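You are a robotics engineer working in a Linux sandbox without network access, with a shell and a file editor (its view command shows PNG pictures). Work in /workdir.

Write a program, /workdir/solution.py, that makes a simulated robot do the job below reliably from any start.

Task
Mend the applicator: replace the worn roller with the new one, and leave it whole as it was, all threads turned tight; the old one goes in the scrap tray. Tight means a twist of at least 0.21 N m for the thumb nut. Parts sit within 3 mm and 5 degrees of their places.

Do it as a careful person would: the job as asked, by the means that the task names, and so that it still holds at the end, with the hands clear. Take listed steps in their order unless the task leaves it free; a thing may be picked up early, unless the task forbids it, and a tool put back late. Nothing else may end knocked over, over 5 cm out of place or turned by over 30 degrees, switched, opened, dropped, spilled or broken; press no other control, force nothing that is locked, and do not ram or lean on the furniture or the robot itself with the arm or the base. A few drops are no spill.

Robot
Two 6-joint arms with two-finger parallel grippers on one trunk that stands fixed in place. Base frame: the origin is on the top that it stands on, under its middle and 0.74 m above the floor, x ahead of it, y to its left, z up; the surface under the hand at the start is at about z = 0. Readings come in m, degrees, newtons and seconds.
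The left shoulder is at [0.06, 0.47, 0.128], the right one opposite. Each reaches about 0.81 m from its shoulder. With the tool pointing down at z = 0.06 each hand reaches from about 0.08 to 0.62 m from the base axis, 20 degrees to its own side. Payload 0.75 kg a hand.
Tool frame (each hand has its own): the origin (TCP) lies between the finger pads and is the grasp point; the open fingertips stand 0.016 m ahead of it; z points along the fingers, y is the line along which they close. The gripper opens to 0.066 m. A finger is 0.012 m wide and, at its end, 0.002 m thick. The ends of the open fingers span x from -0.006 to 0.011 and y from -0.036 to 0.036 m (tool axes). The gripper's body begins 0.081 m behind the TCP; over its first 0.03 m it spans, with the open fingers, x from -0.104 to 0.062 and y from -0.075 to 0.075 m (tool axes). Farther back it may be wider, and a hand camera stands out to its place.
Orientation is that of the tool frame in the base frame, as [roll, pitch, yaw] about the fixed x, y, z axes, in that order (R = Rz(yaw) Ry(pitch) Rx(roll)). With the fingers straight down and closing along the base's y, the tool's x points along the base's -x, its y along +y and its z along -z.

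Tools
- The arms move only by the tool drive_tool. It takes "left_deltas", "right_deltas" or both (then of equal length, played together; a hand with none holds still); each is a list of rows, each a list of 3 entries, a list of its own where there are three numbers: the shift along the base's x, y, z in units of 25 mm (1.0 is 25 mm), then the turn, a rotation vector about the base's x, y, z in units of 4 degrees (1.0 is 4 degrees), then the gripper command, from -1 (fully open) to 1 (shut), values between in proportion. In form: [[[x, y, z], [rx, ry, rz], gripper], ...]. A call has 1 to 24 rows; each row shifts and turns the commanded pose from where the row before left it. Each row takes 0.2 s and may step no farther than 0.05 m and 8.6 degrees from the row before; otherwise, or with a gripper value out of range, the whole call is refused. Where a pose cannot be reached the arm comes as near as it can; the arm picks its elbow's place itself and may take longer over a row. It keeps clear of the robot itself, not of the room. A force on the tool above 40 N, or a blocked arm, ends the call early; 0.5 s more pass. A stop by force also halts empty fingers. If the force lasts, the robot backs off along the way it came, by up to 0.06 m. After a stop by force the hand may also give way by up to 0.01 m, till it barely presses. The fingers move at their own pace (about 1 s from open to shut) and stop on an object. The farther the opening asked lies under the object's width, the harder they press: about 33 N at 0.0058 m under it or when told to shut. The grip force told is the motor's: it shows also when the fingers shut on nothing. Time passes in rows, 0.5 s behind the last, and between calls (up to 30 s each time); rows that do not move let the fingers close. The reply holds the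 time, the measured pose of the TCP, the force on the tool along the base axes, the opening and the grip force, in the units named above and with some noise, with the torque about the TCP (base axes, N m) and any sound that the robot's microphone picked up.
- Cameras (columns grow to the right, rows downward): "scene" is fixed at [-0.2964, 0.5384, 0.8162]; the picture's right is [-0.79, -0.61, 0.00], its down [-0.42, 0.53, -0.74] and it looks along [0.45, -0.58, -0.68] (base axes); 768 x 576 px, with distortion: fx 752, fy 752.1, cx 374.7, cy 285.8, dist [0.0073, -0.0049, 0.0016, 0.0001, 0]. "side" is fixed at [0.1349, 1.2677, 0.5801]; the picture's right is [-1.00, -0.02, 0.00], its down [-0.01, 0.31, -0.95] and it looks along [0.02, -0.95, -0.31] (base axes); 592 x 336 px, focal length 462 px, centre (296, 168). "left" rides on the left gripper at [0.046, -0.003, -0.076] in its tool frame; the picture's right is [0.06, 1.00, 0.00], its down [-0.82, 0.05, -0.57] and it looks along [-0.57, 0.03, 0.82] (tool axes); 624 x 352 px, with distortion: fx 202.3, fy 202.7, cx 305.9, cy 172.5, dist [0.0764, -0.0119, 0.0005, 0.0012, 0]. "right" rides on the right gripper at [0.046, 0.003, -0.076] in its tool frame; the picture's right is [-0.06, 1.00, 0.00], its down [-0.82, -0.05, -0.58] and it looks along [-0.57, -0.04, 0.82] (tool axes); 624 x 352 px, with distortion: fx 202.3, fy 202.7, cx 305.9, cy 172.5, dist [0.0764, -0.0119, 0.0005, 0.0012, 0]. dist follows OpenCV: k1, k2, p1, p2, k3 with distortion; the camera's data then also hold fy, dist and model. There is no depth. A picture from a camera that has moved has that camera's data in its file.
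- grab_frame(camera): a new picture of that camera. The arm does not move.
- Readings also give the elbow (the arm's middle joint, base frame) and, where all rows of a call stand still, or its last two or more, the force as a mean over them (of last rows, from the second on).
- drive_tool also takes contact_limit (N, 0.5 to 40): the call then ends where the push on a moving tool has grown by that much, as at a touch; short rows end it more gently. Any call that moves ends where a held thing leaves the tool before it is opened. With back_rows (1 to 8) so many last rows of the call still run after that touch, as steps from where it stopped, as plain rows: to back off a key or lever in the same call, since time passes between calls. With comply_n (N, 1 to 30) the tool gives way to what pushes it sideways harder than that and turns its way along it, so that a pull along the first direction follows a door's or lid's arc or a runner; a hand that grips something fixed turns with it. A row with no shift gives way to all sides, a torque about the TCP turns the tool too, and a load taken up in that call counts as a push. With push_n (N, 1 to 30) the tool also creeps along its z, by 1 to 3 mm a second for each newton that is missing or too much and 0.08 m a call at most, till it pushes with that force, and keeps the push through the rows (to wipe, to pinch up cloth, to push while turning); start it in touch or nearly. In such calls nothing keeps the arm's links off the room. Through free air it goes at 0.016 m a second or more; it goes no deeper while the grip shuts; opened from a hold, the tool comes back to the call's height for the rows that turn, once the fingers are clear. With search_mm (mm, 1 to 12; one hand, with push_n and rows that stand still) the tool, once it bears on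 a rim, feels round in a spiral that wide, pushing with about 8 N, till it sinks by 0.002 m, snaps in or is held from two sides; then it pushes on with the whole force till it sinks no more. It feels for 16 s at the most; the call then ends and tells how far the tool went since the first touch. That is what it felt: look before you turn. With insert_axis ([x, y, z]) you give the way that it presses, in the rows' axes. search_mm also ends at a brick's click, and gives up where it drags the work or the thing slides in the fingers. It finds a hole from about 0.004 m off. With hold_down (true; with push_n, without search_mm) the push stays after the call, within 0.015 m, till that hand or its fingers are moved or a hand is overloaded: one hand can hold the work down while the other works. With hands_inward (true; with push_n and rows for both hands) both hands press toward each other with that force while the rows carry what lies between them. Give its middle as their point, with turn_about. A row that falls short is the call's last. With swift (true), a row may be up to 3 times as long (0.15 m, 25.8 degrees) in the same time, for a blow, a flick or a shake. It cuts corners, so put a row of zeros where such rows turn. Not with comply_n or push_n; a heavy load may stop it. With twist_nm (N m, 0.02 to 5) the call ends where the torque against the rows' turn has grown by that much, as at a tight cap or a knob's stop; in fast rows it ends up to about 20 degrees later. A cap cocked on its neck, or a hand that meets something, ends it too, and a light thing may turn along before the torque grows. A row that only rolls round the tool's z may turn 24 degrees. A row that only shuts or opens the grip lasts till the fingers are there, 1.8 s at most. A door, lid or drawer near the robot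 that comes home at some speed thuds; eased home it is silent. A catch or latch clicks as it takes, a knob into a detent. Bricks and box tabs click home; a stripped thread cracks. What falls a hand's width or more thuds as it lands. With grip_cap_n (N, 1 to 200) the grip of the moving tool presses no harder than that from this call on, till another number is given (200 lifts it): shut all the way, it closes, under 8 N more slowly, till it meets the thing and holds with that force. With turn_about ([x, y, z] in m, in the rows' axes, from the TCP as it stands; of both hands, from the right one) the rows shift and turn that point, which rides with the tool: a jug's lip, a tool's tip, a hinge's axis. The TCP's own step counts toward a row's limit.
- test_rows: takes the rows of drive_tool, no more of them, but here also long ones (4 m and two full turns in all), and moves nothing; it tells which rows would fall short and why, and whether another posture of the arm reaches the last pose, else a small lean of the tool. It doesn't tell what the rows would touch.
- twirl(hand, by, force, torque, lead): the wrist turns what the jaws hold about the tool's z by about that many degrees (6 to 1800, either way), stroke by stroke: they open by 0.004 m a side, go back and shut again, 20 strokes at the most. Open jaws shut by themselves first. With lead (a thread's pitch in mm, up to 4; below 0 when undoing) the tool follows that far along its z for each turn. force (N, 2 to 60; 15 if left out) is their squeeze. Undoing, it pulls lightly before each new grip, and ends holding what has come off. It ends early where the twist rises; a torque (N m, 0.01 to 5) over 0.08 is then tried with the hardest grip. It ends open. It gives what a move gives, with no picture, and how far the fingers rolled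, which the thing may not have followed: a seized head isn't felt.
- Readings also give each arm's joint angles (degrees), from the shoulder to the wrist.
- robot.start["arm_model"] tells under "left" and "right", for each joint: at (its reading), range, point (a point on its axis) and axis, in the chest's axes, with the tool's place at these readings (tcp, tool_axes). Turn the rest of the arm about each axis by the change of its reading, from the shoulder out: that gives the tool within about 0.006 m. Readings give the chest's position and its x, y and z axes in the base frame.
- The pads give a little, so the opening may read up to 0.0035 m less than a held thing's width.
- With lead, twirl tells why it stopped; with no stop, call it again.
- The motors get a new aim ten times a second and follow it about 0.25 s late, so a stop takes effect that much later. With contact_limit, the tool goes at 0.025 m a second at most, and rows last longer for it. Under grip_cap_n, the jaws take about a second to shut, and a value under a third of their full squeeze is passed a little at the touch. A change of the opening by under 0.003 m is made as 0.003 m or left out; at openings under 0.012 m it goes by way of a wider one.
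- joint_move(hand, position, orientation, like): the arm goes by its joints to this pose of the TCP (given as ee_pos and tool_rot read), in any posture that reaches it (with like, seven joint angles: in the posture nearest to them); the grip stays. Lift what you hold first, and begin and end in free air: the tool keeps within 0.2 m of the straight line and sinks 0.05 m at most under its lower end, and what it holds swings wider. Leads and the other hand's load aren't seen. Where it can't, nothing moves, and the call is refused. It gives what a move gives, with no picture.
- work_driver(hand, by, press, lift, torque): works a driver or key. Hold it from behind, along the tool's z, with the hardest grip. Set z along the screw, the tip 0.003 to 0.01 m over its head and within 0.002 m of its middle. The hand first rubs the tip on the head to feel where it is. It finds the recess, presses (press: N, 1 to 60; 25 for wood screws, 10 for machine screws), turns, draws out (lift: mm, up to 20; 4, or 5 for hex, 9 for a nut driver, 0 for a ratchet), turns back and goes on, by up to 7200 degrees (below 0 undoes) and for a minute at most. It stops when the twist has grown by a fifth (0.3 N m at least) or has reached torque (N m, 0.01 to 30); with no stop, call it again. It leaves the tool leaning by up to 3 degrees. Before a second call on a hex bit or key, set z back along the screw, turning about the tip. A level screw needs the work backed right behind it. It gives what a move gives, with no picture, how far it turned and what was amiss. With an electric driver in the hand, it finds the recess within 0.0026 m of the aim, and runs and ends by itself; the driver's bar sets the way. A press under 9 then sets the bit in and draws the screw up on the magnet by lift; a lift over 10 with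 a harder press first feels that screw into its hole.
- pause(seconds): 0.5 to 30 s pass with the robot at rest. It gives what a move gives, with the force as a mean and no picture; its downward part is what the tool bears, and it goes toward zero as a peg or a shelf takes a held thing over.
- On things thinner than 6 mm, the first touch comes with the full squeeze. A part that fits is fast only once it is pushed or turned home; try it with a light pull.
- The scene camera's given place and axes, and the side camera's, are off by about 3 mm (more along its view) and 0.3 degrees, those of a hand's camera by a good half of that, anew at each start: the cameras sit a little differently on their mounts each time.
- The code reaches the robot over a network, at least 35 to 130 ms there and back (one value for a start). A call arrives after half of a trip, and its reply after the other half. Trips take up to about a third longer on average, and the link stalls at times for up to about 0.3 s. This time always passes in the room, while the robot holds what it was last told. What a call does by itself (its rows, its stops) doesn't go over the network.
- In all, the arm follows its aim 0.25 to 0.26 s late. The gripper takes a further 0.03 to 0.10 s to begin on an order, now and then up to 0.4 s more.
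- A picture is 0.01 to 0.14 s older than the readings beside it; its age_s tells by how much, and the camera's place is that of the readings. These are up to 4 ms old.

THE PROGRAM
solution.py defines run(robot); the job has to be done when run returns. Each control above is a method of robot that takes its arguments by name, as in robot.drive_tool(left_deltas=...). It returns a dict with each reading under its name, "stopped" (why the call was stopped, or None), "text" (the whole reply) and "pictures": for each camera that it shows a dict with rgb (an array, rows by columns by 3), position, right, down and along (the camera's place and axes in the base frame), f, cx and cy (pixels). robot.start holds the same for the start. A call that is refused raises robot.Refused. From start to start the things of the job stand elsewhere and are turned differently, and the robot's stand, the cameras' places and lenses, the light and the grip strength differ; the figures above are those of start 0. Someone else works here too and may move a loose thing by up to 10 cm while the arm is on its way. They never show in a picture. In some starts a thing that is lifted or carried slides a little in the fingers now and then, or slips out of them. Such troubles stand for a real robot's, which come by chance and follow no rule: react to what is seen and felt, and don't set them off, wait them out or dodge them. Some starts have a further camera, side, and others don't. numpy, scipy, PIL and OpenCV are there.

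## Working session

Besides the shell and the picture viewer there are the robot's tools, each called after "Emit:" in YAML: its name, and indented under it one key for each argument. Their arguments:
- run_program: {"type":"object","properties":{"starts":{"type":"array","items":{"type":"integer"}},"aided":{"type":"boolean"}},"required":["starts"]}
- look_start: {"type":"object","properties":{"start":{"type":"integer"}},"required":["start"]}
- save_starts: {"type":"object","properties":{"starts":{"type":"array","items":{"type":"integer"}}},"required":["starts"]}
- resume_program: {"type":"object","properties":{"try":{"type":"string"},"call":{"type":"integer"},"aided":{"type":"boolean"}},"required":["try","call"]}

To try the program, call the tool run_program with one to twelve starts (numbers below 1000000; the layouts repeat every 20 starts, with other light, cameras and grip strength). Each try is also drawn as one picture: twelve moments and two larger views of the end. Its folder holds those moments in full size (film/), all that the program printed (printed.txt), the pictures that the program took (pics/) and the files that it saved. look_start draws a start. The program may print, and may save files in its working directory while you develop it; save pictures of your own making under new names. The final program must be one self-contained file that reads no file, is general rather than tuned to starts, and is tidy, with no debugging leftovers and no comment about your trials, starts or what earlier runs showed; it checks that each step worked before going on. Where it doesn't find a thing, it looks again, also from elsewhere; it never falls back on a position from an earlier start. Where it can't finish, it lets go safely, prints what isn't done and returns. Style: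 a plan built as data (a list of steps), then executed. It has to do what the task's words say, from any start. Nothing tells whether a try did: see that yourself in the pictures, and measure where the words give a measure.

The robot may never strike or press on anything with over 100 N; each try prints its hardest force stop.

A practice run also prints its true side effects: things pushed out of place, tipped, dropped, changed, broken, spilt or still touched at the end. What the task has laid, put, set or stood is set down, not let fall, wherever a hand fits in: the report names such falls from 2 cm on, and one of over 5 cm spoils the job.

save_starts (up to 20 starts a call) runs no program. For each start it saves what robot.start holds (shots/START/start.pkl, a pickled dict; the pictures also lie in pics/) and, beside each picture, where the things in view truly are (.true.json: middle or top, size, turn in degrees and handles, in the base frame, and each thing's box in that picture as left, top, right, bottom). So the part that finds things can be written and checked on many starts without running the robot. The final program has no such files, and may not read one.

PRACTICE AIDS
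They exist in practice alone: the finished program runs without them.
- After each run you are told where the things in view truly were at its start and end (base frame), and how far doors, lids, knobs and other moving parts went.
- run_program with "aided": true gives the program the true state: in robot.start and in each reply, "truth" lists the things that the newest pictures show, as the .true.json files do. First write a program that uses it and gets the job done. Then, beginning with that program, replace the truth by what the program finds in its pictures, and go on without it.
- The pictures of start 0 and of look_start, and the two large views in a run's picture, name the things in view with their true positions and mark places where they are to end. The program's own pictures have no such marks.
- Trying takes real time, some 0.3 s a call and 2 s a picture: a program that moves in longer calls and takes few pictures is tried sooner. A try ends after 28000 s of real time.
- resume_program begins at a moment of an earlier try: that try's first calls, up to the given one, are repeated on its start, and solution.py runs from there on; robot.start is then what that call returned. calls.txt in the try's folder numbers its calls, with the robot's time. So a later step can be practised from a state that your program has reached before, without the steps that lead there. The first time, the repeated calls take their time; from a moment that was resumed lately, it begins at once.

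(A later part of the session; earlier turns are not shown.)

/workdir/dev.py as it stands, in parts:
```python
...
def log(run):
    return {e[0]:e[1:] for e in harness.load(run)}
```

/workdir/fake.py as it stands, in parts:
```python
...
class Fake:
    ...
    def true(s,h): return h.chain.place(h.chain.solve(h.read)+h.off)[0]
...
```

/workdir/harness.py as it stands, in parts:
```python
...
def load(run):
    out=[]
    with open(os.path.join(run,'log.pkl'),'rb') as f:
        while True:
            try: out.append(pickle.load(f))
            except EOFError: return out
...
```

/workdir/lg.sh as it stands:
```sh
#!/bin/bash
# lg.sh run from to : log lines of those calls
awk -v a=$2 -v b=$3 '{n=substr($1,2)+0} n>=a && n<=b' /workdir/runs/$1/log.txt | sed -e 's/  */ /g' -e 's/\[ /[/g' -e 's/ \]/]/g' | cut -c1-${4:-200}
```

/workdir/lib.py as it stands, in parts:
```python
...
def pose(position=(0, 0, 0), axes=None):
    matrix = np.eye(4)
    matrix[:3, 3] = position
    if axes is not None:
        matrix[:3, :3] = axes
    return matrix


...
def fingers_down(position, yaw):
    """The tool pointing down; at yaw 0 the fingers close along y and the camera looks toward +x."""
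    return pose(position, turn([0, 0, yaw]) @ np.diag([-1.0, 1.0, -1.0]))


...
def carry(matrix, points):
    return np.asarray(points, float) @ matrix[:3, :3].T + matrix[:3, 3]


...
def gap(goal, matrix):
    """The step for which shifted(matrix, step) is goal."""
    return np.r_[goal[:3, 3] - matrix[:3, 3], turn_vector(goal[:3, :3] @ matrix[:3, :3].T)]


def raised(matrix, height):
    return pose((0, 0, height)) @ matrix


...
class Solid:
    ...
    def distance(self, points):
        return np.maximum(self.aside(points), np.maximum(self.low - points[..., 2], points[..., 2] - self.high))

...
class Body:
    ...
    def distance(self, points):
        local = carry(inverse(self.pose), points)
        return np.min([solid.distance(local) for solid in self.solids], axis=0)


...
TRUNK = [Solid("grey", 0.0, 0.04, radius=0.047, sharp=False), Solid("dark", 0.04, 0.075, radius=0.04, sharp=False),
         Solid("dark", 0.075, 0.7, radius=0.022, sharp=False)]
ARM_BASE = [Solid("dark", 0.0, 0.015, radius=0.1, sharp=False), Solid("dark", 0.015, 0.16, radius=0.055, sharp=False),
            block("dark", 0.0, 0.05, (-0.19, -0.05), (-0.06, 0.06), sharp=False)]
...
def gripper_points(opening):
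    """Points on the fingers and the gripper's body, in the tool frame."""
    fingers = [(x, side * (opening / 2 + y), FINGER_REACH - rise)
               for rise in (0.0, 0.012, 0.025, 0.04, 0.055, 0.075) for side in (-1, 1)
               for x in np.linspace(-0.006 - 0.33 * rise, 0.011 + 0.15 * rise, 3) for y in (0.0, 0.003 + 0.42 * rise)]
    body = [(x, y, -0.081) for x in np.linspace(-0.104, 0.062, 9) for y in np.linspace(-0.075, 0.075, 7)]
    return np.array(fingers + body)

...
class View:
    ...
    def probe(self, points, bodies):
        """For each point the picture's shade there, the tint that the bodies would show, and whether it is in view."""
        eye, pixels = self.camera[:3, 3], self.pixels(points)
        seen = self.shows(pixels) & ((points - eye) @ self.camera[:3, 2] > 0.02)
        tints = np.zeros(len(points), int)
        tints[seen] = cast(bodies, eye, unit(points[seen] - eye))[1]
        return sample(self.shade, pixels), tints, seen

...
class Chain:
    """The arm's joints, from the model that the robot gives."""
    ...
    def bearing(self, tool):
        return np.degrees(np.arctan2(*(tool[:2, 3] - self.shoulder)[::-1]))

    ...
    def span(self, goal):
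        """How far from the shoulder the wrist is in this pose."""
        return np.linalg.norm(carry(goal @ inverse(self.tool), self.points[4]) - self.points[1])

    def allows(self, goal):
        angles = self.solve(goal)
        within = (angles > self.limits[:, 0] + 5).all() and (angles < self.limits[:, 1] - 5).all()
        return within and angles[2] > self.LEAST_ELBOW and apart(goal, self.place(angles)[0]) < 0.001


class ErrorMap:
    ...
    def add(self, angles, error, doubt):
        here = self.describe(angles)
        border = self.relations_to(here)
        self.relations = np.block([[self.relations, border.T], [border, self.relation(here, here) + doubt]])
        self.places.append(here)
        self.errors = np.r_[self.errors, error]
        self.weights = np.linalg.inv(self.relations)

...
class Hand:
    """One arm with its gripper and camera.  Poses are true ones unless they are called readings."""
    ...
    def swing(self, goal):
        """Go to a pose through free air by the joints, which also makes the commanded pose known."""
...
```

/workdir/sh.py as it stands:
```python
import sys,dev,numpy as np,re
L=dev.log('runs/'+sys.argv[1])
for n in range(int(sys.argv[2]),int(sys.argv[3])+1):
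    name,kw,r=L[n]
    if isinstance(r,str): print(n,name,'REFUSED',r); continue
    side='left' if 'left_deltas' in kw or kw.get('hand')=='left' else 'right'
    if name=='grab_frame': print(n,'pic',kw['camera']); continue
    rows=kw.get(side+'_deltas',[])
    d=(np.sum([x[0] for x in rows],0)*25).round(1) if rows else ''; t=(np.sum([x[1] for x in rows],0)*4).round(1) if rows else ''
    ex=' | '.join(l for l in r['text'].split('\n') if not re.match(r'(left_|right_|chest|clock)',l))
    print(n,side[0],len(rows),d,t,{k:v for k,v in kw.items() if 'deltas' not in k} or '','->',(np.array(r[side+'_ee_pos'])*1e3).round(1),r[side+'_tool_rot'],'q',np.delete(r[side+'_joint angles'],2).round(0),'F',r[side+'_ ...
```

```bash
cd /workdir && ./lg.sh 011_start7 335 480 220; python3 sh.py 011_start7 410 416 200
```

```text
[337 417] creep True 3 miss [0.6 1.4 0.7 0.7 -0.5 -0.1] r tool [177.2 -155.1 119.8] yaw 90 lean 1.8 q6 -24 lag [1.9 4.8 10.6] w 0.0398 F [0.9 0.4 -5.7] T 0.01
[341 420] creep True 3 miss [0.4 -0.2 0.4 0.3 -0.2 -0.1] r tool [177.5 -154.8 115.] yaw 90 lean 4.3 q6 -25 lag [-0.1 1.7 1.9] w 0.0398 F [1.8 2. -1.] T 0.04
[342 420] sight r True 138 0.90 jump [0. -0.1 0. -0. -0. -0.]
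[342 420] load True 281 1.00 ag 0.96 foot [-0. -0.2 16.7] axis [-4.8 0.1] d [-0.1 -0. 0.2 0. 0.2 0.] | bel-true [-0.4 0.3 0.4] tilt 0.6/1 yaw -0.12/-90.0
[347 425] creep True 5 miss [0.2 -0.4 -0.8 -0.3 0.2 -0.1] r tool [177.6 -154.9 94.5] yaw 90 lean 5.1 q6 -25 lag [0.7 1.5 -1.4] w 0.0398 F [-1.1 -1.5 9.5] T 0.03
[350 425] sight r True 592 0.96 jump [-0.6 -0. -0.1 -0. -0.2 -0.1]
[350 425] confirm side plate True 309 0.99 ag 0.98 at [177.2 -153.7 78.2] d [0.1 0.1 0.2 -0. -0. 0.1] | bel-true [-0.9 0.1 0.2] tilt 0.0/0 yaw -0.09/-90.0
[350 425] === 8 screw the first thumb nut on tight (cpu 41)
[351 431] travel miss [0.1 0.6 -3.4 0.4 -0.5 -0.5] r tool [368.1 -347.7 66.1] yaw 15 lean 0.6 q6 5 lag [0. 0.6 -3.4] w 0.0529 F [1.1 -1. 3.] T -0.02
[352 431] sight r True 61 0.81 jump [-2.4 -1.1 -3.2 -0.3 0.6 0.1]
[352 431] confirm first nut True 42 0.74 ag 0.99 at [362. -348.4 1.] d [-6.2 -1.3 -2.8 -0. -0. -0.] | bel-true [-3. -1.6 1.] tilt 0.0/0 yaw -119.0
[356 435] creep False 3 miss [-9.9 0.5 -7.5 -0.4 2.7 -0.5] r tool [371.9 -348.8 29.] yaw 15 lean 2.7 q6 5 lag [-12.2 1.7 -12.5] w 0.0532 F [7.6 0.4 16.8] T 0.12
[356 435] T: screw the first thumb nut on tight: the fingers met something on their way to the first nut
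[356 435] recover
[361 439] creep True 5 miss [-1.1 -0.4 -0.8 0.2 -1.4 -0.2] r tool [373. -348.4 59.7] yaw 16 lean 1.3 q6 4 lag [5.3 1.7 8.4] w 0.0529 F [1.8 2.2 -2.3] T -0.04
[362 440] travel miss [-1. 1.8 3.5 0.3 -0.8 -0.2] r tool [363. -350.2 56.5] yaw 30 lean 0.9 q6 -10 lag [-1. 1.8 3.5] w 0.0529 F [4.3 1.8 -2.] T 0.02
[363 440] sight r False 53 0.63 jump [0. 0. 0. 0. 0. 0.]
[363 440] confirm first nut True 45 0.76 ag 0.99 at [362.5 -348.4 0.5] d [0.5 0. -0.5 0. -0. 0.] | bel-true [-3.5 -1.6 0.5] tilt 0.0/0 yaw -118.0
[368 445] creep True 4 miss [8.4 -1.1 7.5 0.2 -0.5 0.2] r tool [354.1 -347.3 13.5] yaw 30 lean 0.6 q6 -9 lag [-0.1 1.9 -2.3] w 0.0529 F [0.4 0.4 2.9] T 0.01
[369 445] sight r False 20 1.00 jump [0. 0. 0. 0. 0. 0.]
[369 445] confirm first nut True 48 0.84 ag 0.96 at [363.1 -348.1 0.5] d [0.6 0.2 0.1 0. -0. 0.] | bel-true [-2.9 -2.3 0.5] tilt 0.0/0 yaw -117.0
[371 447] align 2 miss [1.3 0.7 0.5 0.5 -1.3 -0.]
[372 448] take first nut foot [-1.8 -0. 19.9] axis [1.4 0.] r tool [362.2 -349.1 20.5] yaw 29 lean 1.5 q6 -10 lag [4.2 2.6 1.9] w 0.0283 F [-1. -1.4 0.5] T -0.02
[375 451] creep True 3 miss [-0.1 -0.3 -0.5 0.1 -0.8 -0.2] r tool [362.5 -348.8 29.] yaw 30 lean 2.2 q6 -10 lag [6.4 3.4 8.6] w 0.0283 F [1.3 1. -1.7] T 0.02
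[377 458] travel miss [1.4 2.4 -2.2 0.3 -0.2 -0.3] r tool [175.3 -272.6 138.2] yaw -137 lean 1.0 q6 -166 lag [1.3 2.4 -2.2] w 0.0283 F [0.6 1.4 1.6] T 0.0
[378 458] sight r True 166 0.90 jump [-0.5 -0.1 0.2 0.2 -0.1 0.1]
[378 458] load True 57 0.90 ag 0.97 foot [-2.8 0.1 22.7] axis [0.1 -0.] d [-1. 0.1 2.7 -0. 1.3 0.] | bel-true [-0.9 0.5 0.7] tilt 1.1/0 yaw 75.0
[378 458] T: screw the first thumb nut on tight: the thread of the first nut does not take
[378 458] recover
[382 462] creep True 4 miss [-0.4 -0.4 0.4 0.2 -0.4 -0.1] r tool [175.4 -272.2 168.] yaw -137 lean 0.8 q6 -166 lag [1.7 3.6 5.2] w 0.0283 F [0.5 -0.1 -2.5] T 0.03
[384 469] travel miss [2.3 1. -3.6 0.5 -0.5 -0.5] r tool [303.1 -373.8 101.2] yaw 15 lean 0.8 q6 5 lag [2.2 1.1 -3.5] w 0.0283 F [-0.2 1.7 2.1] T 0.01
[385 469] sight r True 74 0.70 jump [1.5 0.4 2.5 0.3 -0.4 -0.2]
[385 469] load True 40 0.74 ag 0.94 foot [-2.8 0.2 22.9] axis [0.2 -0.] d [-0.1 0.1 0.2 -0. -0. -0.] | bel-true [-0.8 -0.7 0.9] tilt 0.2/1 yaw -133.0
[385 469] bare True [308. -372. 0.] 135
[389 474] creep True 3 miss [-0.8 -0.9 -0.7 0.2 0.1 -0.3] r tool [306.1 -371.9 28.6] yaw 15 lean 0.2 q6 6 lag [0.6 0.4 -4.4] w 0.0277 F [-1.5 0.2 9.5] T 0.04
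[392 476] creep False 3 miss [-0.6 -0.6 -7. 0.1 0.3 -0.] r tool [305.8 -372.2 22.9] yaw 14 lean 0.3 q6 6 lag [0.7 -1.4 -7.7] w 0.0274 F [-4.9 -1.4 19.6] T 0.04
[395 476] sight r False 41 0.89 jump [0. 0. 0. 0. 0. 0.]
[395 476] confirm first nut True 81 0.98 ag 0.99 at [311.3 -370.5 1.2] d [2.7 0.9 1.2 -0. 0. 0.] | bel-true [-0.8 -0.7 1.2] tilt 0.0/0 yaw -141.0
[396 480] travel miss [4.4 2.4 3.2 0.6 -1. -0.] r tool [306.9 -372.9 57.] yaw 15 lean 1.1 q6 5 lag [4.4 2.5 3.2] w 0.0524 F [-2. -0.9 -0.9] T -0.07
[397 480] sight r False 43 0.80 jump [0. 0. 0. 0. 0. 0.]
[397 480] confirm first nut True 79 0.96 ag 0.99 at [311. -370.4 1.8] d [-0.2 0.1 0.6 -0. 0. -0.] | bel-true [-1. -0.6 1.8] tilt 0.0/0 yaw -141.0
[401 484] creep True 3 miss [-0.3 0.1 -0.4 0.2 0. -0.1] r tool [311.3 -370.5 22.7] yaw 15 lean 0.3 q6 6 lag [0.5 0.6 -2.5] w 0.0524 F [1.4 -0.6 1.6] T 0.03
[402 484] sight r False 18 1.00 jump [0. 0. 0. 0. 0. 0.]
[402 484] confirm first nut True 91 0.85 ag 0.98 at [311.4 -370.8 0.4] d [0.4 -0.4 -1.4 -0. -0. -0.] | bel-true [-0.6 -1. 0.4] tilt 0.0/0 yaw -141.0
[403 485] creep True 1 miss [0.7 -0. -0.2 0.2 0. -0.] r tool [310.7 -370.8 21.2] yaw 15 lean 0.3 q6 6 lag [1.2 0.6 -2.6] w 0.0524 F [1.4 -0.1 2.4] T -0.01
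[404 486] take first nut foot [-0.9 0. 19.8] axis [0. -0.] r tool [310.5 -370.8 20.3] yaw 15 lean 0.2 q6 6 lag [1.4 0.6 -1.7] w 0.0274 F [-1.5 -0.7 4.1] T 0.0
[407 489] creep True 3 miss [0.5 0.4 0.1 0.2 -0.9 -0.2] r tool [310.4 -371.1 28.2] yaw 15 lean 1.0 q6 5 lag [7.2 3. 5.6] w 0.0274 F [2.1 -0.3 -2.7] T 0.01
[409 497] travel miss [1.1 1.3 -3.2 0. 0.1 -0.3] r tool [175.6 -271. 139.1] yaw -138 lean 0.1 q6 -165 lag [1. 1.2 -3.3] w 0.0274 F [0.1 -0.5 1.9] T -0.04
[410 497] sight r True 165 0.91 jump [-0.2 -0.5 -0. -0.1 -0. 0.1]
[410 497] load True 58 0.95 ag 0.97 foot [-0.9 -0. 20.7] axis [-0.5 0.] d [-0.1 -0. 0.9 0. 0.5 -0.] | bel-true [-0.4 0.7 1.3] tilt 0.6/0 yaw 66.0
[413 500] creep True 3 miss [-0.3 -0.1 -0.9 0. -0.1 -0.1] r tool [177.2 -269.5 120.6] yaw -138 lean 0.6 q6 -166 lag [1.8 0.1 -2.9] w 0.0274 F [1.5 0.1 2.6] T 0.0
[414 500] sight r True 182 0.95 jump [-0.1 -0.2 -0.2 -0. -0. -0.]
[414 500] load True 58 0.94 ag 0.96 foot [-0.7 -0. 20.5] axis [-0.8 0.] d [0.2 -0. -0.3 0. 0.3 -0.] | bel-true [-0.7 0.5 0.9] tilt 0.2/1 yaw 66.0
[415 500] !! stopped in row 1 (right hand): the force on the tool passed its limit at 40 N (the readings are from after the stop); the commanded pose is now the measured one []
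[415 502] T: screw the first thumb nut on tight: the right hand was stopped in row 1 (right hand): the force on the tool passed its limit at 40 N (the readings are from after the stop); the commanded pose is now the meas
[415 502] recover
[419 505] creep True 4 miss [-0.1 -0.5 0.4 0.4 -0.1 -0.2] r tool [176.9 -268.5 147.7] yaw -138 lean 0.9 q6 -165 lag [-0. 0.1 5.4] w 0.0274 F [0.7 1.1 -4.3] T 0.0
[420 506] travel miss [-1.2 -0.9 -3.2 -0.5 0.5 -0.4] r tool [177.9 -268.9 139.7] yaw -138 lean 0.2 q6 -165 lag [-1.2 -1. -3.2] w 0.0274 F [0.7 -0.4 2.5] T 0.0
[421 506] sight r True 182 0.91 jump [0. 0.2 -0. 0.1 -0. 0.]
[421 506] load True 62 0.98 ag 0.97 foot [1. -0.1 23.4] axis [-1.5 0.] d [1.7 -0. 2.9 0. 0.7 -0.] | bel-true [-0.6 -0.4 1.2] tilt 1.4/1 yaw 63.0
[421 506] creep True 0 miss [0. 0. 0. 0. 0. 0.] r tool [177.9 -268.7 139.7] yaw -138 lean 0.1 q6 -165 lag [-1.2 -1. -3.2] w 0.0274 F [0.7 -0.4 2.5] T 0.0
[425 509] creep True 3 miss [0.4 -0.5 -0.3 -0.1 0.1 -0.1] r tool [175.2 -270.3 122.8] yaw -138 lean 1.3 q6 -165 lag [-0.8 -2.1 -3.3] w 0.0274 F [0.9 0.2 2.4] T 0.01
[426 509] sight r True 180 0.97 jump [-0.1 -0.3 -0.1 -0.1 0. -0.]
[426 509] load True 62 0.98 ag 0.97 foot [0.9 -0.1 23.5] axis [-1.4 0.] d [-0. 0. 0.1 0. -0.1 0.] | bel-true [-0.7 -0.5 0.1] tilt 0.1/0 yaw 63.0
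[427 511] creep True 1 miss [0.6 -0.5 -0.8 0. -0.1 -0.] r tool [175.1 -270.3 120.2] yaw -139 lean 1.4 q6 -165 lag [-0.3 -2.5 -3.7] w 0.0277 F [0.6 1. 4.4] T -0.07
[431 518] pull False 2 r tool [176.7 -270.1 118.] yaw -109 lean 1.7 q6 165 lag [0. -0.1 0.] w 0.0274 F [2. 0.5 8.7] T -0.01
[436 524] align 3 miss [0.2 -0.2 -0.4 1.6 -1.5 0.4]
[438 530] turn nut z 93.6 r tool [177.6 -267.5 114.7] yaw -108 lean 2.6 q6 165 lag [2. 2. 3.5] w 0.0277 F [-0.1 -0.9 -0.5] T -0.04 
[441 535] align 1 miss [-0.3 -1.1 -1.2 1.7 -1.4 0.2]
[443 540] turn nut z 92.5 r tool [178.1 -266.8 113.4] yaw -108 lean 2.0 q6 164 lag [0.1 0.8 1.9] w 0.0286 F [1.8 2.6 0.2] T 0.03 
[447 551] turn nut z 91.3 r tool [177.3 -268.2 111.8] yaw -108 lean 2.5 q6 164 lag [0.9 2.2 1.3] w 0.0297 F [1.5 -0.8 2.2] T 0.0 
[451 560] turn nut z 90.2 r tool [177.4 -267.9 110.2] yaw -108 lean 2.6 q6 164 lag [0.8 1.9 2.8] w 0.0274 F [2.8 1.1 -0.3] T 0.0 
[455 573] turn nut z 89.0 r tool [177.8 -267.5 109.7] yaw -108 lean 2.5 q6 164 lag [0.4 1.5 3.] w 0.0277 F [1.1 0.5 -0.3] T 0.02 
[459 584] turn nut z 88.3 r tool [176. -268.9 109.8] yaw 14 lean 2.6 q6 42 lag [0. 0. 0.] w 0.0286 F [-0.9 0.1 0.6] T -0.11 STOP
[468 591] nip True [-0.11, 0.1, 0.14, 0.13, 0.19, 0.25, 0.31, 0.36, 0.4, 0.48] r tool [176.1 -268.4 109.5] yaw -9 lean 2.6 q6 65 lag [-0.1 -0.4 0.2] w 0.0277 F [0.6 -3.2 1.] T 0.48
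[472 591] sight r True 528 0.96 jump [-0.3 0.2 -0.6 0.1 -0.3 0.1]
[472 591] confirm first nut True 77 0.96 ag 0.97 at [176.4 -268.8 87.7] d [-0.3 -0. -0.6 0. -0. 0.] | bel-true [-0.7 -0. -0.3] tilt 0.0/0 yaw 59.0
[472 591] === 9 screw the second thumb nut on tight (cpu 51)
[473 598] travel miss [-1.7 -1.6 -4.4 -0.3 -0. -0.7] r tool [368. -345.5 62.5] yaw 15 lean 0.3 q6 4 lag [-1.7 -1.5 -4.4] w 0.0526 F [1.9 0.6 2.1] T 0.04
[474 598] sight r False 56 0.76 jump [0. 0. 0. 0. 0. 0.]
[474 598] confirm second nut False 0 0.00 ag 0.00 at [366.4 -347.1 -0.9] d [0. 0. 0. 0. 0. 0.] | bel-true [15.4 31.7 -0.9] tilt 0.0/0 yaw -168.0
[474 598] hunt second nut True loose [348.6 -380.2 -0.7] | bel-true [-2.5 -1.4 -0.7] tilt 0.0/0 yaw -168.0
[474 598] T: screw the second thumb nut on tight: the second nut is not where it was
[474 598] recover
[478 602] creep True 4 miss [-0.5 0.2 0.8 -0.1 -0.4 0.1] r tool [368.5 -345.7 91.7] yaw 15 lean 0.6 q6 4 lag [2.2 1.2 8.7] w 0.0526 F [0.6 0.3 -2.9] T -0.02
[479 604] travel miss [-0.2 -1.4 -4.8 -0.3 -0. -0.6] r tool [348.8 -378.8 63.1] yaw 16 lean 0.3 q6 0 lag [-0.2 -1.3 -4.8] w 0.0526 F [0.3 -0.3 2.6] T 0.02
[480 604] sight r True 80 0.99 jump [0.9 0.9 -1.3 -0.1 -0.2 -0.1]
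[480 604] confirm second nut True 77 0.97 ag 0.99 at [349.7 -379.5 -0.9] d [1.1 0.7 -0.2 0. -0. -0.] | bel-true [-1.4 -0.6 -0.9] tilt 0.0/0 yaw -168.0
410 pic right
411 r 1 [ 1.1  1.4 -7. ] [-0.1  0.2 -0.2]  -> [ 182.5 -267.1  129.6] [178.2, 0.4, 46.2] q [  60.  -19.  129.   -2.   71. -165.] F [-0.4, -0.2, 2.1] w 0.0274 right joints allow a turn about the tool's z of: [340.0, -10.0]
412 r 1 [ 1.  -0.5 -7. ] [-0.1  0.1 -0.2]  -> [ 183.3 -267.2  122.4] [178.2, 0.4, 46.2] q [  60.  -19.  130.   -2.   69. -166.] F [-0.3, 0.2, 1.8] w 0.0274 right joints allow a turn about the tool's z of: [340.0, -10.0]
413 r 1 [ 0.2 -0.5 -4.2] [-0.1  0.1 -0.2]  -> [ 183.9 -267.7  118.4] [178.1, 0.9, 46.0] q [  60.  -18.  130.   -2.   69. -166.] F [1.5, 0.1, 2.6] w 0.0274 right joints allow a turn about the tool's z of: [340.0, -10.0]
414 pic right
415 r 1 [-0.3  0.  -3.4] [-0.1  0.  -0.1]  -> [ 183.5 -267.2  116.1] [178.4, 0.8, 45.6] q [  60.  -18.  131.   -2.   68. -165.] F [-1.0, -1.1, -1.1] w 0.0277 right joints allow a turn about the tool's z of: [340.0, -10.0] | stops so far: 1, the hardest at 40 N | stopped in row 1 (right hand): the force on the tool passed its limit at 40 N (the readings are
416 r 1 [ 0.  0. 12.] [0. 0. 0.]  -> [ 183.2 -268.3  123.9] [178.4, 1.6, 45.8] q [  60.  -18.  129.   -1.   71. -166.] F [0.2, 0.9, -2.5] w 0.0277 right joints allow a turn about the tool's z of: [340.0, -10.0] | stops so far: 1, the hardest at 40 N
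```

```bash
cd /workdir; cat exp4.py; ls runs/009*; head -c 3000 runs/009_start0/printed.txt
```

```text
from lib import *
from harness import extra
def run(robot):
    H={s:Hand(robot,s) for s in ('left','right')}
    def test(h,goals):
        rows=[]; c=h.command
        for G in goals:
            d=gap(G,c); c=G; rows.append([(d[:3]/.025).tolist(),(d[3:]/4).tolist(),-1])
        r=robot.test_rows(**{h.side+'_deltas':rows}); return r
    first=True
    for side,p in (('right',(0.072,-0.067)),('right',(0.086,0.009)),('left',(0.086,0.009)),('left',(0.067,0.078)),('right',(0.104,0.036)),('right',(0.02,-0.2)),('right',(0.25,0.06))):
        h=H[side]; q1=np.degrees(np.arctan2(p[1]-h.chain.points[0,1],p[0]-0.06))
        for lean in (0,15):
          for yaw in (q1+np.arange(-150,151,30) if p[0]>0.03 and p[0]<0.2 else [q1]):
            G=fingers_down((*p,0.047),yaw)
            away=unit(np.array([p[0],p[1],0]))
            G=shifted(G,np.r_[0,0,0,np.cross(UP,away)*lean])
            via=fingers_down((0.25,p[1],0.2),(yaw+0)/2)
            r=test(h,[via,pose((0.25,p[1],0.2),G[:3,:3]),raised(G,0.12),G])
            if first: print({k:v for k,v in r.items() if k not in('truth',)}); first=False
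            print(side,p,'lean',lean,'yaw',round(yaw),r['text'][:330].replace('\n',' | '))
calls.txt
film
film.png
log.pkl
pics
printed.txt
solution.py
{'stopped': None, 'text': 'every row is in reach', 'every row is in reach': '', 'pictures': {}}
right (0.072, -0.067) lean 0 yaw -62 every row is in reach
right (0.072, -0.067) lean 0 yaw -32 every row is in reach
right (0.072, -0.067) lean 0 yaw -2 every row is in reach
right (0.072, -0.067) lean 0 yaw 28 every row is in reach
right (0.072, -0.067) lean 0 yaw 58 every row is in reach
right (0.072, -0.067) lean 0 yaw 88 every row is in reach
right (0.072, -0.067) lean 0 yaw 118 every row is in reach
right (0.072, -0.067) lean 0 yaw 148 right hand would fall short: row 4 (row 4: the arm would meet the robot's body; short by 0.051 m and 0.0 degrees; no clear posture reaches the last pose from here; it does with the tool turned by [-3.0, 15.0, 0.0] degrees about the base axes)
right (0.072, -0.067) lean 0 yaw 178 every row is in reach
right (0.072, -0.067) lean 0 yaw 208 every row is in reach
right (0.072, -0.067) lean 0 yaw 238 every row is in reach
right (0.072, -0.067) lean 15 yaw -62 every row is in reach
right (0.072, -0.067) lean 15 yaw -32 every row is in reach
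right (0.072, -0.067) lean 15 yaw -2 every row is in reach
right (0.072, -0.067) lean 15 yaw 28 every row is in reach
right (0.072, -0.067) lean 15 yaw 58 every row is in reach
right (0.072, -0.067) lean 15 yaw 88 every row is in reach
right (0.072, -0.067) lean 15 yaw 118 every row is in reach
right (0.072, -0.067) lean 15 yaw 148 every row is in reach
right (0.072, -0.067) lean 15 yaw 178 every row is in reach
right (0.072, -0.067) lean 15 yaw 208 every row is in reach
right (0.072, -0.067) lean 15 yaw 238 right hand would fall short: row 2 (row 2: joint 6 at its end (1 is at the shoulder); short by 0.001 m and 5.0 degrees; another posture of the arm reaches the last pose)
right (0.086, 0.009) lean 0 yaw -63 right hand would fall short: row 4 (row 4: the arm would meet the robot's body; short by 0.011 m and 0.0 degrees; no clear posture reaches the last pose from here; it does with the tool turned by [-14.0, 27.0, 0.0] degrees about the base axes)
right (0.086, 0.009) lean 0 yaw -33 every row is in reach
right (0.086, 0.009) lean 0 yaw -3 every row is in reach
right (0.086, 0.009) lean 0 yaw 27 every row is in reach
right (0.086, 0.009) lean 0 yaw 57 every row is in reach
right (0.086, 0.009) lean 0 yaw 87 right hand would fall short: row 4 (row 4: the arm would meet the robot's body; short by 0.011 m and 0.0 degrees; no clear posture reaches the last pose from here; it does with the tool turned by [2.0, 30.0, 0.0] degrees about the base axes)
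right (0.086, 0.009) lean 0 yaw 117 right hand would fall short: row 4 (row 4: the arm would meet the robot's body; short by 0.016 m and 0.0 degrees; no clear posture reaches the last pose from here; it does with the tool turned by [-14.0, 27.0, 0.0] degrees about the base axes)
right (0.086, 0.009) lean 0 yaw 147 every row is in reach
right (0.086, 0.009) lean 0 yaw 177 right hand would fall short: row 4 (row 4: the arm would meet the robot's 
```

```bash
cd /workdir && python3 - <<'E'
import dev,re,collections,numpy as np
for s in (1,5,6,9,15,0,2,3,4,7,8,10):
    L=dev.log(f'runs/011_start{s}')
    k=0
    for n,(name,kw,r) in L.items():
        if isinstance(r,dict) and 'out of reach' in r['text'] and k<3:
            k+=1
            side='left' if 'left_deltas' in kw else 'right'
            print(s,n,side,(np.array(r[side+'_ee_pos'])*1e3).round(),r[side+'_tool_rot'],np.delete(r[side+'_joint angles'],2).round(0),[l for l in r['text'].split('\n') if 'reach' in l][0][:330])
import pickle
s=pickle.load(open('shots/0/start.pkl','rb'))
for k in('left','right'):
    m=s['arm_model'][k]
    for a in m: print(k,a,np.round(m[a],3).tolist())
E
```

```text
1 174 left [198. 198. 188.] [179.1, 0.7, -67.5] [ 63.  -9. 108.   1.  82. 175.] left hand out of reach, approached as far as the arm can: row 17 (row 17: joint 6 at its end (1 is at the shoulder); short by 0.011 m and 8.0 degrees)
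1 175 left [198. 197. 188.] [179.1, 0.7, -67.5] [ 63.  -9. 108.   1.  82. 175.] left hand out of reach, approached as far as the arm can: row 1 (row 1: joint 6 at its end (1 is at the shoulder); short by 0.012 m and 7.0 degrees)
1 189 left [276. 444. 319.] [178.8, -1.0, -11.2] [  6. -25.  97.   1. 107. 175.] left hand out of reach, approached as far as the arm can: row 9 (row 9: joint 6 at its end (1 is at the shoulder); short by 0.004 m and 8.0 degrees)
5 124 right [ 194. -403.   61.] [-179.9, 0.7, 120.1] [ 27. -32. 153.  -1.  59.  88.] right hand out of reach, approached as far as the arm can: row 4 (row 4: the arm would meet the robot's body; short by 0.01 m and 0.0 degrees)
5 125 right [ 195. -403.   59.] [-179.9, 0.6, 120.1] [ 27. -31. 153.  -1.  59.  88.] right hand out of reach, approached as far as the arm can: row 1 (row 1: the arm would meet the robot's body; short by 0.009 m and 0.0 degrees)
5 126 right [ 194. -403.   59.] [-179.8, 0.6, 120.1] [ 27. -31. 153.  -1.  59.  88.] right hand out of reach, approached as far as the arm can: row 1 (row 1: the arm would meet the robot's body; short by 0.01 m and 0.0 degrees)
6 187 right [-1. 96. 90.] [-178.9, -2.1, -89.3] [96. 54. 29. -1. 99.  6.] right hand out of reach, approached as far as the arm can: row 2 (row 2: the arm would meet the robot's body; short by 0.012 m and 0.0 degrees)
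6 188 right [-1. 96. 90.] [-179.0, -2.1, -89.3] [96. 54. 29. -1. 99.  6.] right hand out of reach, approached as far as the arm can: row 1 (row 1: the arm would meet the robot's body; short by 0.01 m and 0.0 degrees)
6 189 right [-1. 96. 90.] [-179.0, -2.1, -89.3] [96. 54. 29. -1. 99.  6.] right hand out of reach, approached as far as the arm can: row 1 (row 1: the arm would meet the robot's body; short by 0.01 m and 0.0 degrees)
9 203 left [124. 110. 167.] [179.3, -25.2, -84.9] [ 78. -12. 119.   5.  48. 170.] left hand out of reach, approached as far as the arm can: row 19 (row 19: joint 6 at its end (1 is at the shoulder); short by 0.002 m and 6.0 degrees)
9 204 left [126. 110. 167.] [179.1, -25.2, -84.4] [ 78. -12. 119.   5.  48. 170.] left hand out of reach, approached as far as the arm can: row 1 (row 1: joint 6 at its end (1 is at the shoulder); short by 0.004 m and 7.0 degrees)
9 239 left [202. 231. 268.] [-162.0, -7.9, -81.6] [ 71. -23. 108. -16.  85. 170.] left hand out of reach, approached as far as the arm can: row 20 (row 20: joint 6 at its end (1 is at the shoulder); short by 0.003 m and 4.0 degrees)
15 189 left [204. 238. 193.] [179.5, 0.2, -62.9] [ 58. -16. 113.   0.  82. 175.] left hand out of reach, approached as far as the arm can: row 17 (row 17: joint 6 at its end (1 is at the shoulder); short by 0.004 m and 3.0 degrees)
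15 190 left [204. 237. 193.] [179.5, 0.0, -62.6] [ 58. -16. 113.   0.  82. 175.] left hand out of reach, approached as far as the arm can: row 1 (row 1: joint 6 at its end (1 is at the shoulder); short by 0.01 m and 7.0 degrees)
15 206 left [292. 462. 336.] [178.8, -0.9, -6.1] [  1. -21.  90.   1. 110. 175.] left hand out of reach, approached as far as the arm can: row 16 (row 16: joint 6 at its end (1 is at the shoulder); short by 0.003 m and 7.0 degrees)
left at [-0.12, -3.78, 0.01, 89.83, 0.08, 94.73, -0.16]
left range [[-175.0, 175.0], [-104.0, 70.0], [0.0, 0.0], [2.0, 178.0], [-175.0, 175.0], [-105.0, 126.0], [-175.0, 175.0]]
left point [[0.06, 0.47, -0.048], [0.06, 0.47, 0.0], [0.06, 0.47, 0.0], [0.1, 0.47, 0.303], [0.299, 0.47, 0.317], [0.399, 0.471, 0.324], [0.398, 0.47, 0.219]]
left axis [[0.0, 0.0, -1.0], [-0.002, 1.0, 0.0], [0.0, 0.0, 0.0], [-0.002, 1.0, 0.0], [-0.998, -0.002, -0.069], [-0.002, 1.0, -0.001], [0.014, 0.001, 1.0]]Traceback (most recent call last):
  File "<stdin>", line 14, in <module>
    return _wrapfunc(a, 'round', decimals=decimals, out=out)
    return _wrapit(obj, method, *args, **kwds)
    result = getattr(arr, method)(*args, **kwds)
numpy._core._exceptions._UFuncOutputCastingError: Cannot cast ufunc 'multiply' output from dtype('float64') to dtype('bool') with casting rule 'same_kind'
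```

```bash
cd /workdir && cat > exp5.py <<'E'
from lib import *
import pickle
def run(robot):
    h=Hand(robot,'right'); h.swing(h.home); out=[]
    import os; part=int(os.getcwd().split('start')[-1])
    P=[(x,y) for x in np.arange(-.06,.33,.04) for y in np.arange(-.62,.16,.04)]
    P=[p for p in P if (np.hypot(*p)<.2 or np.hypot(p[0]-.06,p[1]+.47)<.25 or p[0]<.05) and np.hypot(*p)>.065 and np.hypot(p[0]-.06,p[1]+.47)>.12]
    for p in P[part::4]:
        b=h.chain.bearing(pose((*p,0)))
        if abs(b)>150: continue
        for dy in range(-150,151,30):
            G=fingers_down((*p,.025),b+dy)
            if h.chain.span(raised(G,.05))>h.chain.length-.005: continue
            r=np.hypot(p[0]-.06,p[1]+.47); r=np.clip(r,.28,.5)
            bs=np.linspace(30,b,4)
            goals=[fingers_down((.06+.3*np.cos(np.radians(a)),-.47+.3*np.sin(np.radians(a)),.17),a+(dy+30)*k/3-30) for k,a in enumerate(bs)][1:]
            if p[1]>-.06 and p[0]>0: goals.append(fingers_down((.2,p[1],.15),b+dy))
            if p[1]>-.06 and p[0]<=0: goals.append(fingers_down((-.15,p[1],.12),b+dy))
            goals+=[raised(G,.06),G]
            rows=[]; c=h.command
            for g in goals:
                d=gap(g,c); c=g; rows.append([(d[:3]/.025).tolist(),(d[3:]/4).tolist(),-.6])
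            try: t=robot.test_rows(right_deltas=rows)['text']
            except robot.Refused as e: t='REF '+str(e)
            out.append((G,dy,len(rows),t))
    pickle.dump(out,open('probe.pkl','wb')); print(len(out))
E
cat solution.py; cp solution.py sol_dev.py; cat > solution.py <<'E'
import sys; sys.path.insert(0,'/workdir')
import exp5
def run(robot): exp5.run(robot)
E
```

```text
import sys; sys.path.insert(0,'/workdir')
import dev
def run(robot): dev.run(robot)
```

Emit:
run_program:
  starts: [0,1,2,3]
  aided: true

```text
start 0: the program ran to its end; ended at 36 s after 287 calls; force stops 0; side effects: none; picture: runs/012_start0/film.png
truly, at the start (base frame, m): side plate middle [0.18, -0.15, 0.083], turned -90.0 degrees; roller middle [0.18, -0.09, 0.047], turned -90.0 degrees; brass guide middle [0.18, -0.15, 0.047], turned -90.0 degrees; roller middle [0.332, 0.112, 0.028], turned 179.0 degrees; thumb nut middle [0.18, -0.035, 0.097], turned -90.0 degrees; thumb nut middle [0.18, -0.265, 0.097], turned -90.0 degrees; worn roller middle [0.18, -0.21, 0.047], turned -90.0 degrees; scrap tray top [0.2, 0.215, 0.004], turned -90.0 degrees; taped stock carton middle [0.53, 0.36, 0.05], turned -92.0 degrees; leaflet middle [0.507, -0.101, 0.133], turned -82.0 degrees; scrap tray middle [0.2, 0.215, 0.018], turned -90.0 degrees
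truly, at the end (base frame, m): side plate middle [0.18, -0.15, 0.083], turned -90.0 degrees; roller middle [0.18, -0.09, 0.047], turned -90.0 degrees; brass guide middle [0.18, -0.15, 0.047], turned -90.0 degrees; roller middle [0.332, 0.112, 0.028], turned 179.0 degrees; thumb nut middle [0.18, -0.035, 0.097], turned -90.0 degrees; thumb nut middle [0.18, -0.265, 0.097], turned -90.0 degrees; worn roller middle [0.18, -0.21, 0.047], turned -90.0 degrees; scrap tray top [0.2, 0.215, 0.004], turned -90.0 degrees; taped stock carton middle [0.53, 0.36, 0.05], turned -92.0 degrees; leaflet middle [0.507, -0.101, 0.133], turned -82.0 degrees; scrap tray middle [0.2, 0.215, 0.018], turned -90.0 degrees
286

start 1: the program ran to its end; ended at 32 s after 276 calls; force stops 0; side effects: none; picture: runs/012_start1/film.png
truly, at the start (base frame, m): side plate middle [0.18, -0.15, 0.083], turned -90.0 degrees; roller middle [0.18, -0.09, 0.047], turned -90.0 degrees; brass guide middle [0.18, -0.15, 0.047], turned -90.0 degrees; roller middle [0.069, -0.233, 0.028], turned 70.0 degrees; thumb nut middle [0.18, -0.035, 0.097], turned -90.0 degrees; thumb nut middle [0.18, -0.265, 0.097], turned -90.0 degrees; worn roller middle [0.18, -0.21, 0.047], turned -90.0 degrees; scrap tray top [0.24, 0.128, 0.004], turned 109.0 degrees; taped stock carton middle [0.53, 0.36, 0.05], turned -92.0 degrees; leaflet middle [0.482, -0.044, 0.133], turned -96.0 degrees; scrap tray middle [0.24, 0.128, 0.018], turned 109.0 degrees
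truly, at the end (base frame, m): side plate middle [0.18, -0.15, 0.083], turned -90.0 degrees; roller middle [0.18, -0.09, 0.047], turned -90.0 degrees; brass guide middle [0.18, -0.15, 0.047], turned -90.0 degrees; roller middle [0.069, -0.233, 0.028], turned 70.0 degrees; thumb nut middle [0.18, -0.035, 0.097], turned -90.0 degrees; thumb nut middle [0.18, -0.265, 0.097], turned -90.0 degrees; worn roller middle [0.18, -0.21, 0.047], turned -90.0 degrees; scrap tray top [0.24, 0.128, 0.004], turned 109.0 degrees; taped stock carton middle [0.53, 0.36, 0.05], turned -92.0 degrees; leaflet middle [0.482, -0.044, 0.133], turned -96.0 degrees; scrap tray middle [0.24, 0.128, 0.018], turned 109.0 degrees
275

start 2: the program ran to its end; ended at 29 s after 287 calls; force stops 0; side effects: none; picture: runs/012_start2/film.png
truly, at the start (base frame, m): side plate middle [0.18, -0.15, 0.083], turned -90.0 degrees; roller middle [0.18, -0.09, 0.047], turned -90.0 degrees; brass guide middle [0.18, -0.15, 0.047], turned -90.0 degrees; roller middle [0.247, 0.054, 0.028], turned 32.0 degrees; thumb nut middle [0.18, -0.035, 0.097], turned -90.0 degrees; thumb nut middle [0.18, -0.265, 0.097], turned -90.0 degrees; worn roller middle [0.18, -0.21, 0.047], turned -90.0 degrees; scrap tray top [0.2, 0.215, 0.004], turned -90.0 degrees; leaflet middle [0.496, -0.083, 0.133], turned -95.0 degrees; scrap tray middle [0.2, 0.215, 0.018], turned -90.0 degrees; taped stock carton middle [0.53, -0.66, 0.065], turned -88.0 degrees
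truly, at the end (base frame, m): side plate middle [0.18, -0.15, 0.083], turned -90.0 degrees; roller middle [0.18, -0.09, 0.047], turned -90.0 degrees; brass guide middle [0.18, -0.15, 0.047], turned -90.0 degrees; roller middle [0.247, 0.054, 0.028], turned 32.0 degrees; thumb nut middle [0.18, -0.035, 0.097], turned -90.0 degrees; thumb nut middle [0.18, -0.265, 0.097], turned -90.0 degrees; worn roller middle [0.18, -0.21, 0.047], turned -90.0 degrees; scrap tray top [0.2, 0.215, 0.004], turned -90.0 degrees; leaflet middle [0.496, -0.083, 0.133], turned -95.0 degrees; scrap tray middle [0.2, 0.215, 0.018], turned -90.0 degrees; taped stock carton middle [0.53, -0.66, 0.065], turned -88.0 degrees
286

start 3: the program ran to its end; ended at 24 s after 276 calls; force stops 0; side effects: none; picture: runs/012_start3/film.png
truly, at the start (base frame, m): side plate middle [0.18, -0.15, 0.083], turned -90.0 degrees; roller middle [0.18, -0.09, 0.047], turned -90.0 degrees; brass guide middle [0.18, -0.15, 0.047], turned -90.0 degrees; roller middle [0.072, -0.067, 0.028], turned -106.0 degrees; thumb nut middle [0.18, -0.035, 0.097], turned -90.0 degrees; thumb nut middle [0.18, -0.265, 0.097], turned -90.0 degrees; worn roller middle [0.18, -0.21, 0.047], turned -90.0 degrees; scrap tray top [0.193, 0.175, 0.004], turned 100.0 degrees; leaflet middle [0.542, -0.207, 0.133], turned -86.0 degrees; scrap tray middle [0.193, 0.175, 0.018], turned 100.0 degrees; taped stock carton middle [0.53, -0.66, 0.065], turned -88.0 degrees
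truly, at the end (base frame, m): side plate middle [0.18, -0.15, 0.083], turned -90.0 degrees; roller middle [0.18, -0.09, 0.047], turned -90.0 degrees; brass guide middle [0.18, -0.15, 0.047], turned -90.0 degrees; roller middle [0.072, -0.067, 0.028], turned -106.0 degrees; thumb nut middle [0.18, -0.035, 0.097], turned -90.0 degrees; thumb nut middle [0.18, -0.265, 0.097], turned -90.0 degrees; worn roller middle [0.18, -0.21, 0.047], turned -90.0 degrees; scrap tray top [0.193, 0.175, 0.004], turned 100.0 degrees; scrap tray middle [0.193, 0.175, 0.018], turned 100.0 degrees; leaflet middle [0.542, -0.207, 0.133], turned -86.0 degrees; taped stock carton middle [0.53, -0.66, 0.065], turned -88.0 degrees; white sock roll middle [-0.06, -0.61, 0.031], turned -79.0 degrees
275
```

```bash
cd /workdir && cp sol_dev.py solution.py && cat > t11.py <<'E'
import pickle,re,numpy as np
from lib import *
O=[o for k in range(4) for o in pickle.load(open(f'runs/012_start{k}/probe.pkl','rb'))]
s=pickle.load(open('shots/0/start.pkl','rb')); ch=Chain(s,'right')
M={}
for G,dy,n,t in O:
    rows=[int(x) for x in re.findall(r'row (\d+):',t)]
    c='.' if 'every row' in t else 'R' if t.startswith('REF') else ('b' if min(rows)>=n-1 else 'p') if 'body' in t else 'j'
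    ok=ch.allows(G) and ch.allows(raised(G,.05))
    room=Body(TRUNK,pose()).distance(carry(G,gripper_points(.053))).min()
    room=min(room,Body(ARM_BASE,pose((.06,-.47,0))).distance(carry(G,gripper_points(.053))).min())
    if not ok or room<.002: c={'.':'_'}.get(c,'-')
    M.setdefault((round(G[0,3],2),round(G[1,3],2)),{})[dy]=c
xs=sorted({k[0] for k in M}); ys=sorted({k[1] for k in M})
print('      '+' '.join(f'{x:^11}' for x in xs))
for y in ys: print(f'{y:5} '+' '.join(''.join(M.get((x,y),{}).get(d,' ') for d in range(-150,151,30)) for x in xs))
E
python3 t11.py; python3 - <<'E'
import json,glob,collections
S=collections.defaultdict(set)
for n in range(20):
    for f in glob.glob(f'/workdir/shots/{n}/pics/*.true.json'):
        for x in json.load(open(f))['things']:
            if 'centre' in x and x['name'] not in('roller','thumb nut','side plate','worn roller','brass guide','leaflet'): S[n].add((x['name'],*[round(v,2) for v in x['centre'][:2]]))
for n in S: print(n,sorted(S[n]))
E
```

```text
         -0.06       -0.02       0.02        0.06         0.1        0.14        0.18        0.22        0.26         0.3    
-0.62 ........... _bbb...bbb_ _bbbb..bbb- --b-b..-b-- -bbbb.bbbb- _bbb...bb._ ........... ...........                        
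-0.58 -bb--bbbb-- -----b--b--                                     --b--b--b-- -bbb..bbbb_ ........... ...........            
-0.54 -----------                                                             --b-b.b-b-- _bbb...bbb_ ........... ...........
 -0.5                                                                         -----b----- _bbbb..bbb- ........... ...........
-0.46                                                                         -----b----- -bbbb.bbbb- ........... ...........
-0.42                                                                         -----b----- _bbb...bbb_ ........... ...........
-0.38 ----------- -----------                                     -----b----- --b-b.b-b-- ........... ...........            
-0.34 _..b.....b_ -bbbb.bbbb- --b--.--b-- -----b----- --b--b--b-- _bbbb..bbb- _b.b...b.b_ ........... ...........            
 -0.3 ........... ........... _bbb...b.b_ _bbb...bbb_ _........._ ........... ........... ...........                        
-0.26 ........... ........... ........... ........... ........... ........... ...........                                    
-0.22 ........... ........... ...........                                                                                    
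-0.18 ........... ........... ........... ...........                                                                        
-0.14 ........... ..._....... ...._._.... ........... ........... ...........                                                
 -0.1 .._--_..... _b-_--_b-_. ._.-_--_b-_ ....._-_... ........_.. ...........                                                
-0.06 --------_--                         __--------- ..._.._-__. ........... ...........                                    
-0.02                                                 _.._-b__-_- ......._._. ...........                                    
 0.02                                                 j-jj-jj---- .........._ ...........                                    
 0.06 -----------                         ---__------ ....._.._-_ .....j..... .jjjj.jj.jj                                    
  0.1 ----------- --p--pp-p-- -jj-jj-jj-- jjjjjjjjj-- jjjjjjjjjjj jjjjjjjjjjj                                                
0 [('scrap tray', 0.2, 0.21), ('taped stock carton', 0.53, 0.36)]
1 [('scrap tray', 0.24, 0.13), ('taped stock carton', 0.53, 0.36)]
2 [('scrap tray', 0.2, 0.21), ('taped stock carton', 0.53, -0.66)]
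3 [('scrap tray', 0.19, 0.17), ('taped stock carton', 0.53, -0.66)]
4 [('scrap tray', 0.19, 0.17), ('taped stock carton', 0.53, 0.36)]
5 [('scrap tray', 0.2, 0.21)]
6 [('scrap tray', 0.2, 0.21), ('taped stock carton', 0.53, 0.36)]
7 [('scrap tray', 0.2, 0.21), ('taped stock carton', 0.53, -0.66)]
8 [('scrap tray', 0.2, 0.21)]
9 [('scrap tray', 0.18, 0.18), ('taped stock carton', 0.53, -0.66)]
10 [('scrap tray', 0.15, 0.21), ('taped stock carton', 0.48, -0.66), ('taped stock carton', 0.48, 0.36)]
11 [('scrap tray', 0.2, 0.21), ('taped stock carton', 0.53, -0.66)]
12 [('scrap tray', 0.2, 0.21)]
13 [('scrap tray', 0.16, 0.15), ('taped stock carton', 0.53, -0.66)]
14 [('taped stock carton', 0.53, 0.36)]
15 [('scrap tray', 0.15, 0.21), ('taped stock carton', 0.48, -0.66), ('taped stock carton', 0.48, 0.36)]
16 [('scrap tray', 0.21, 0.13)]
17 [('scrap tray', 0.2, 0.21)]
18 [('taped stock carton', 0.53, 0.36)]
19 [('scrap tray', 0.2, 0.21)]
```

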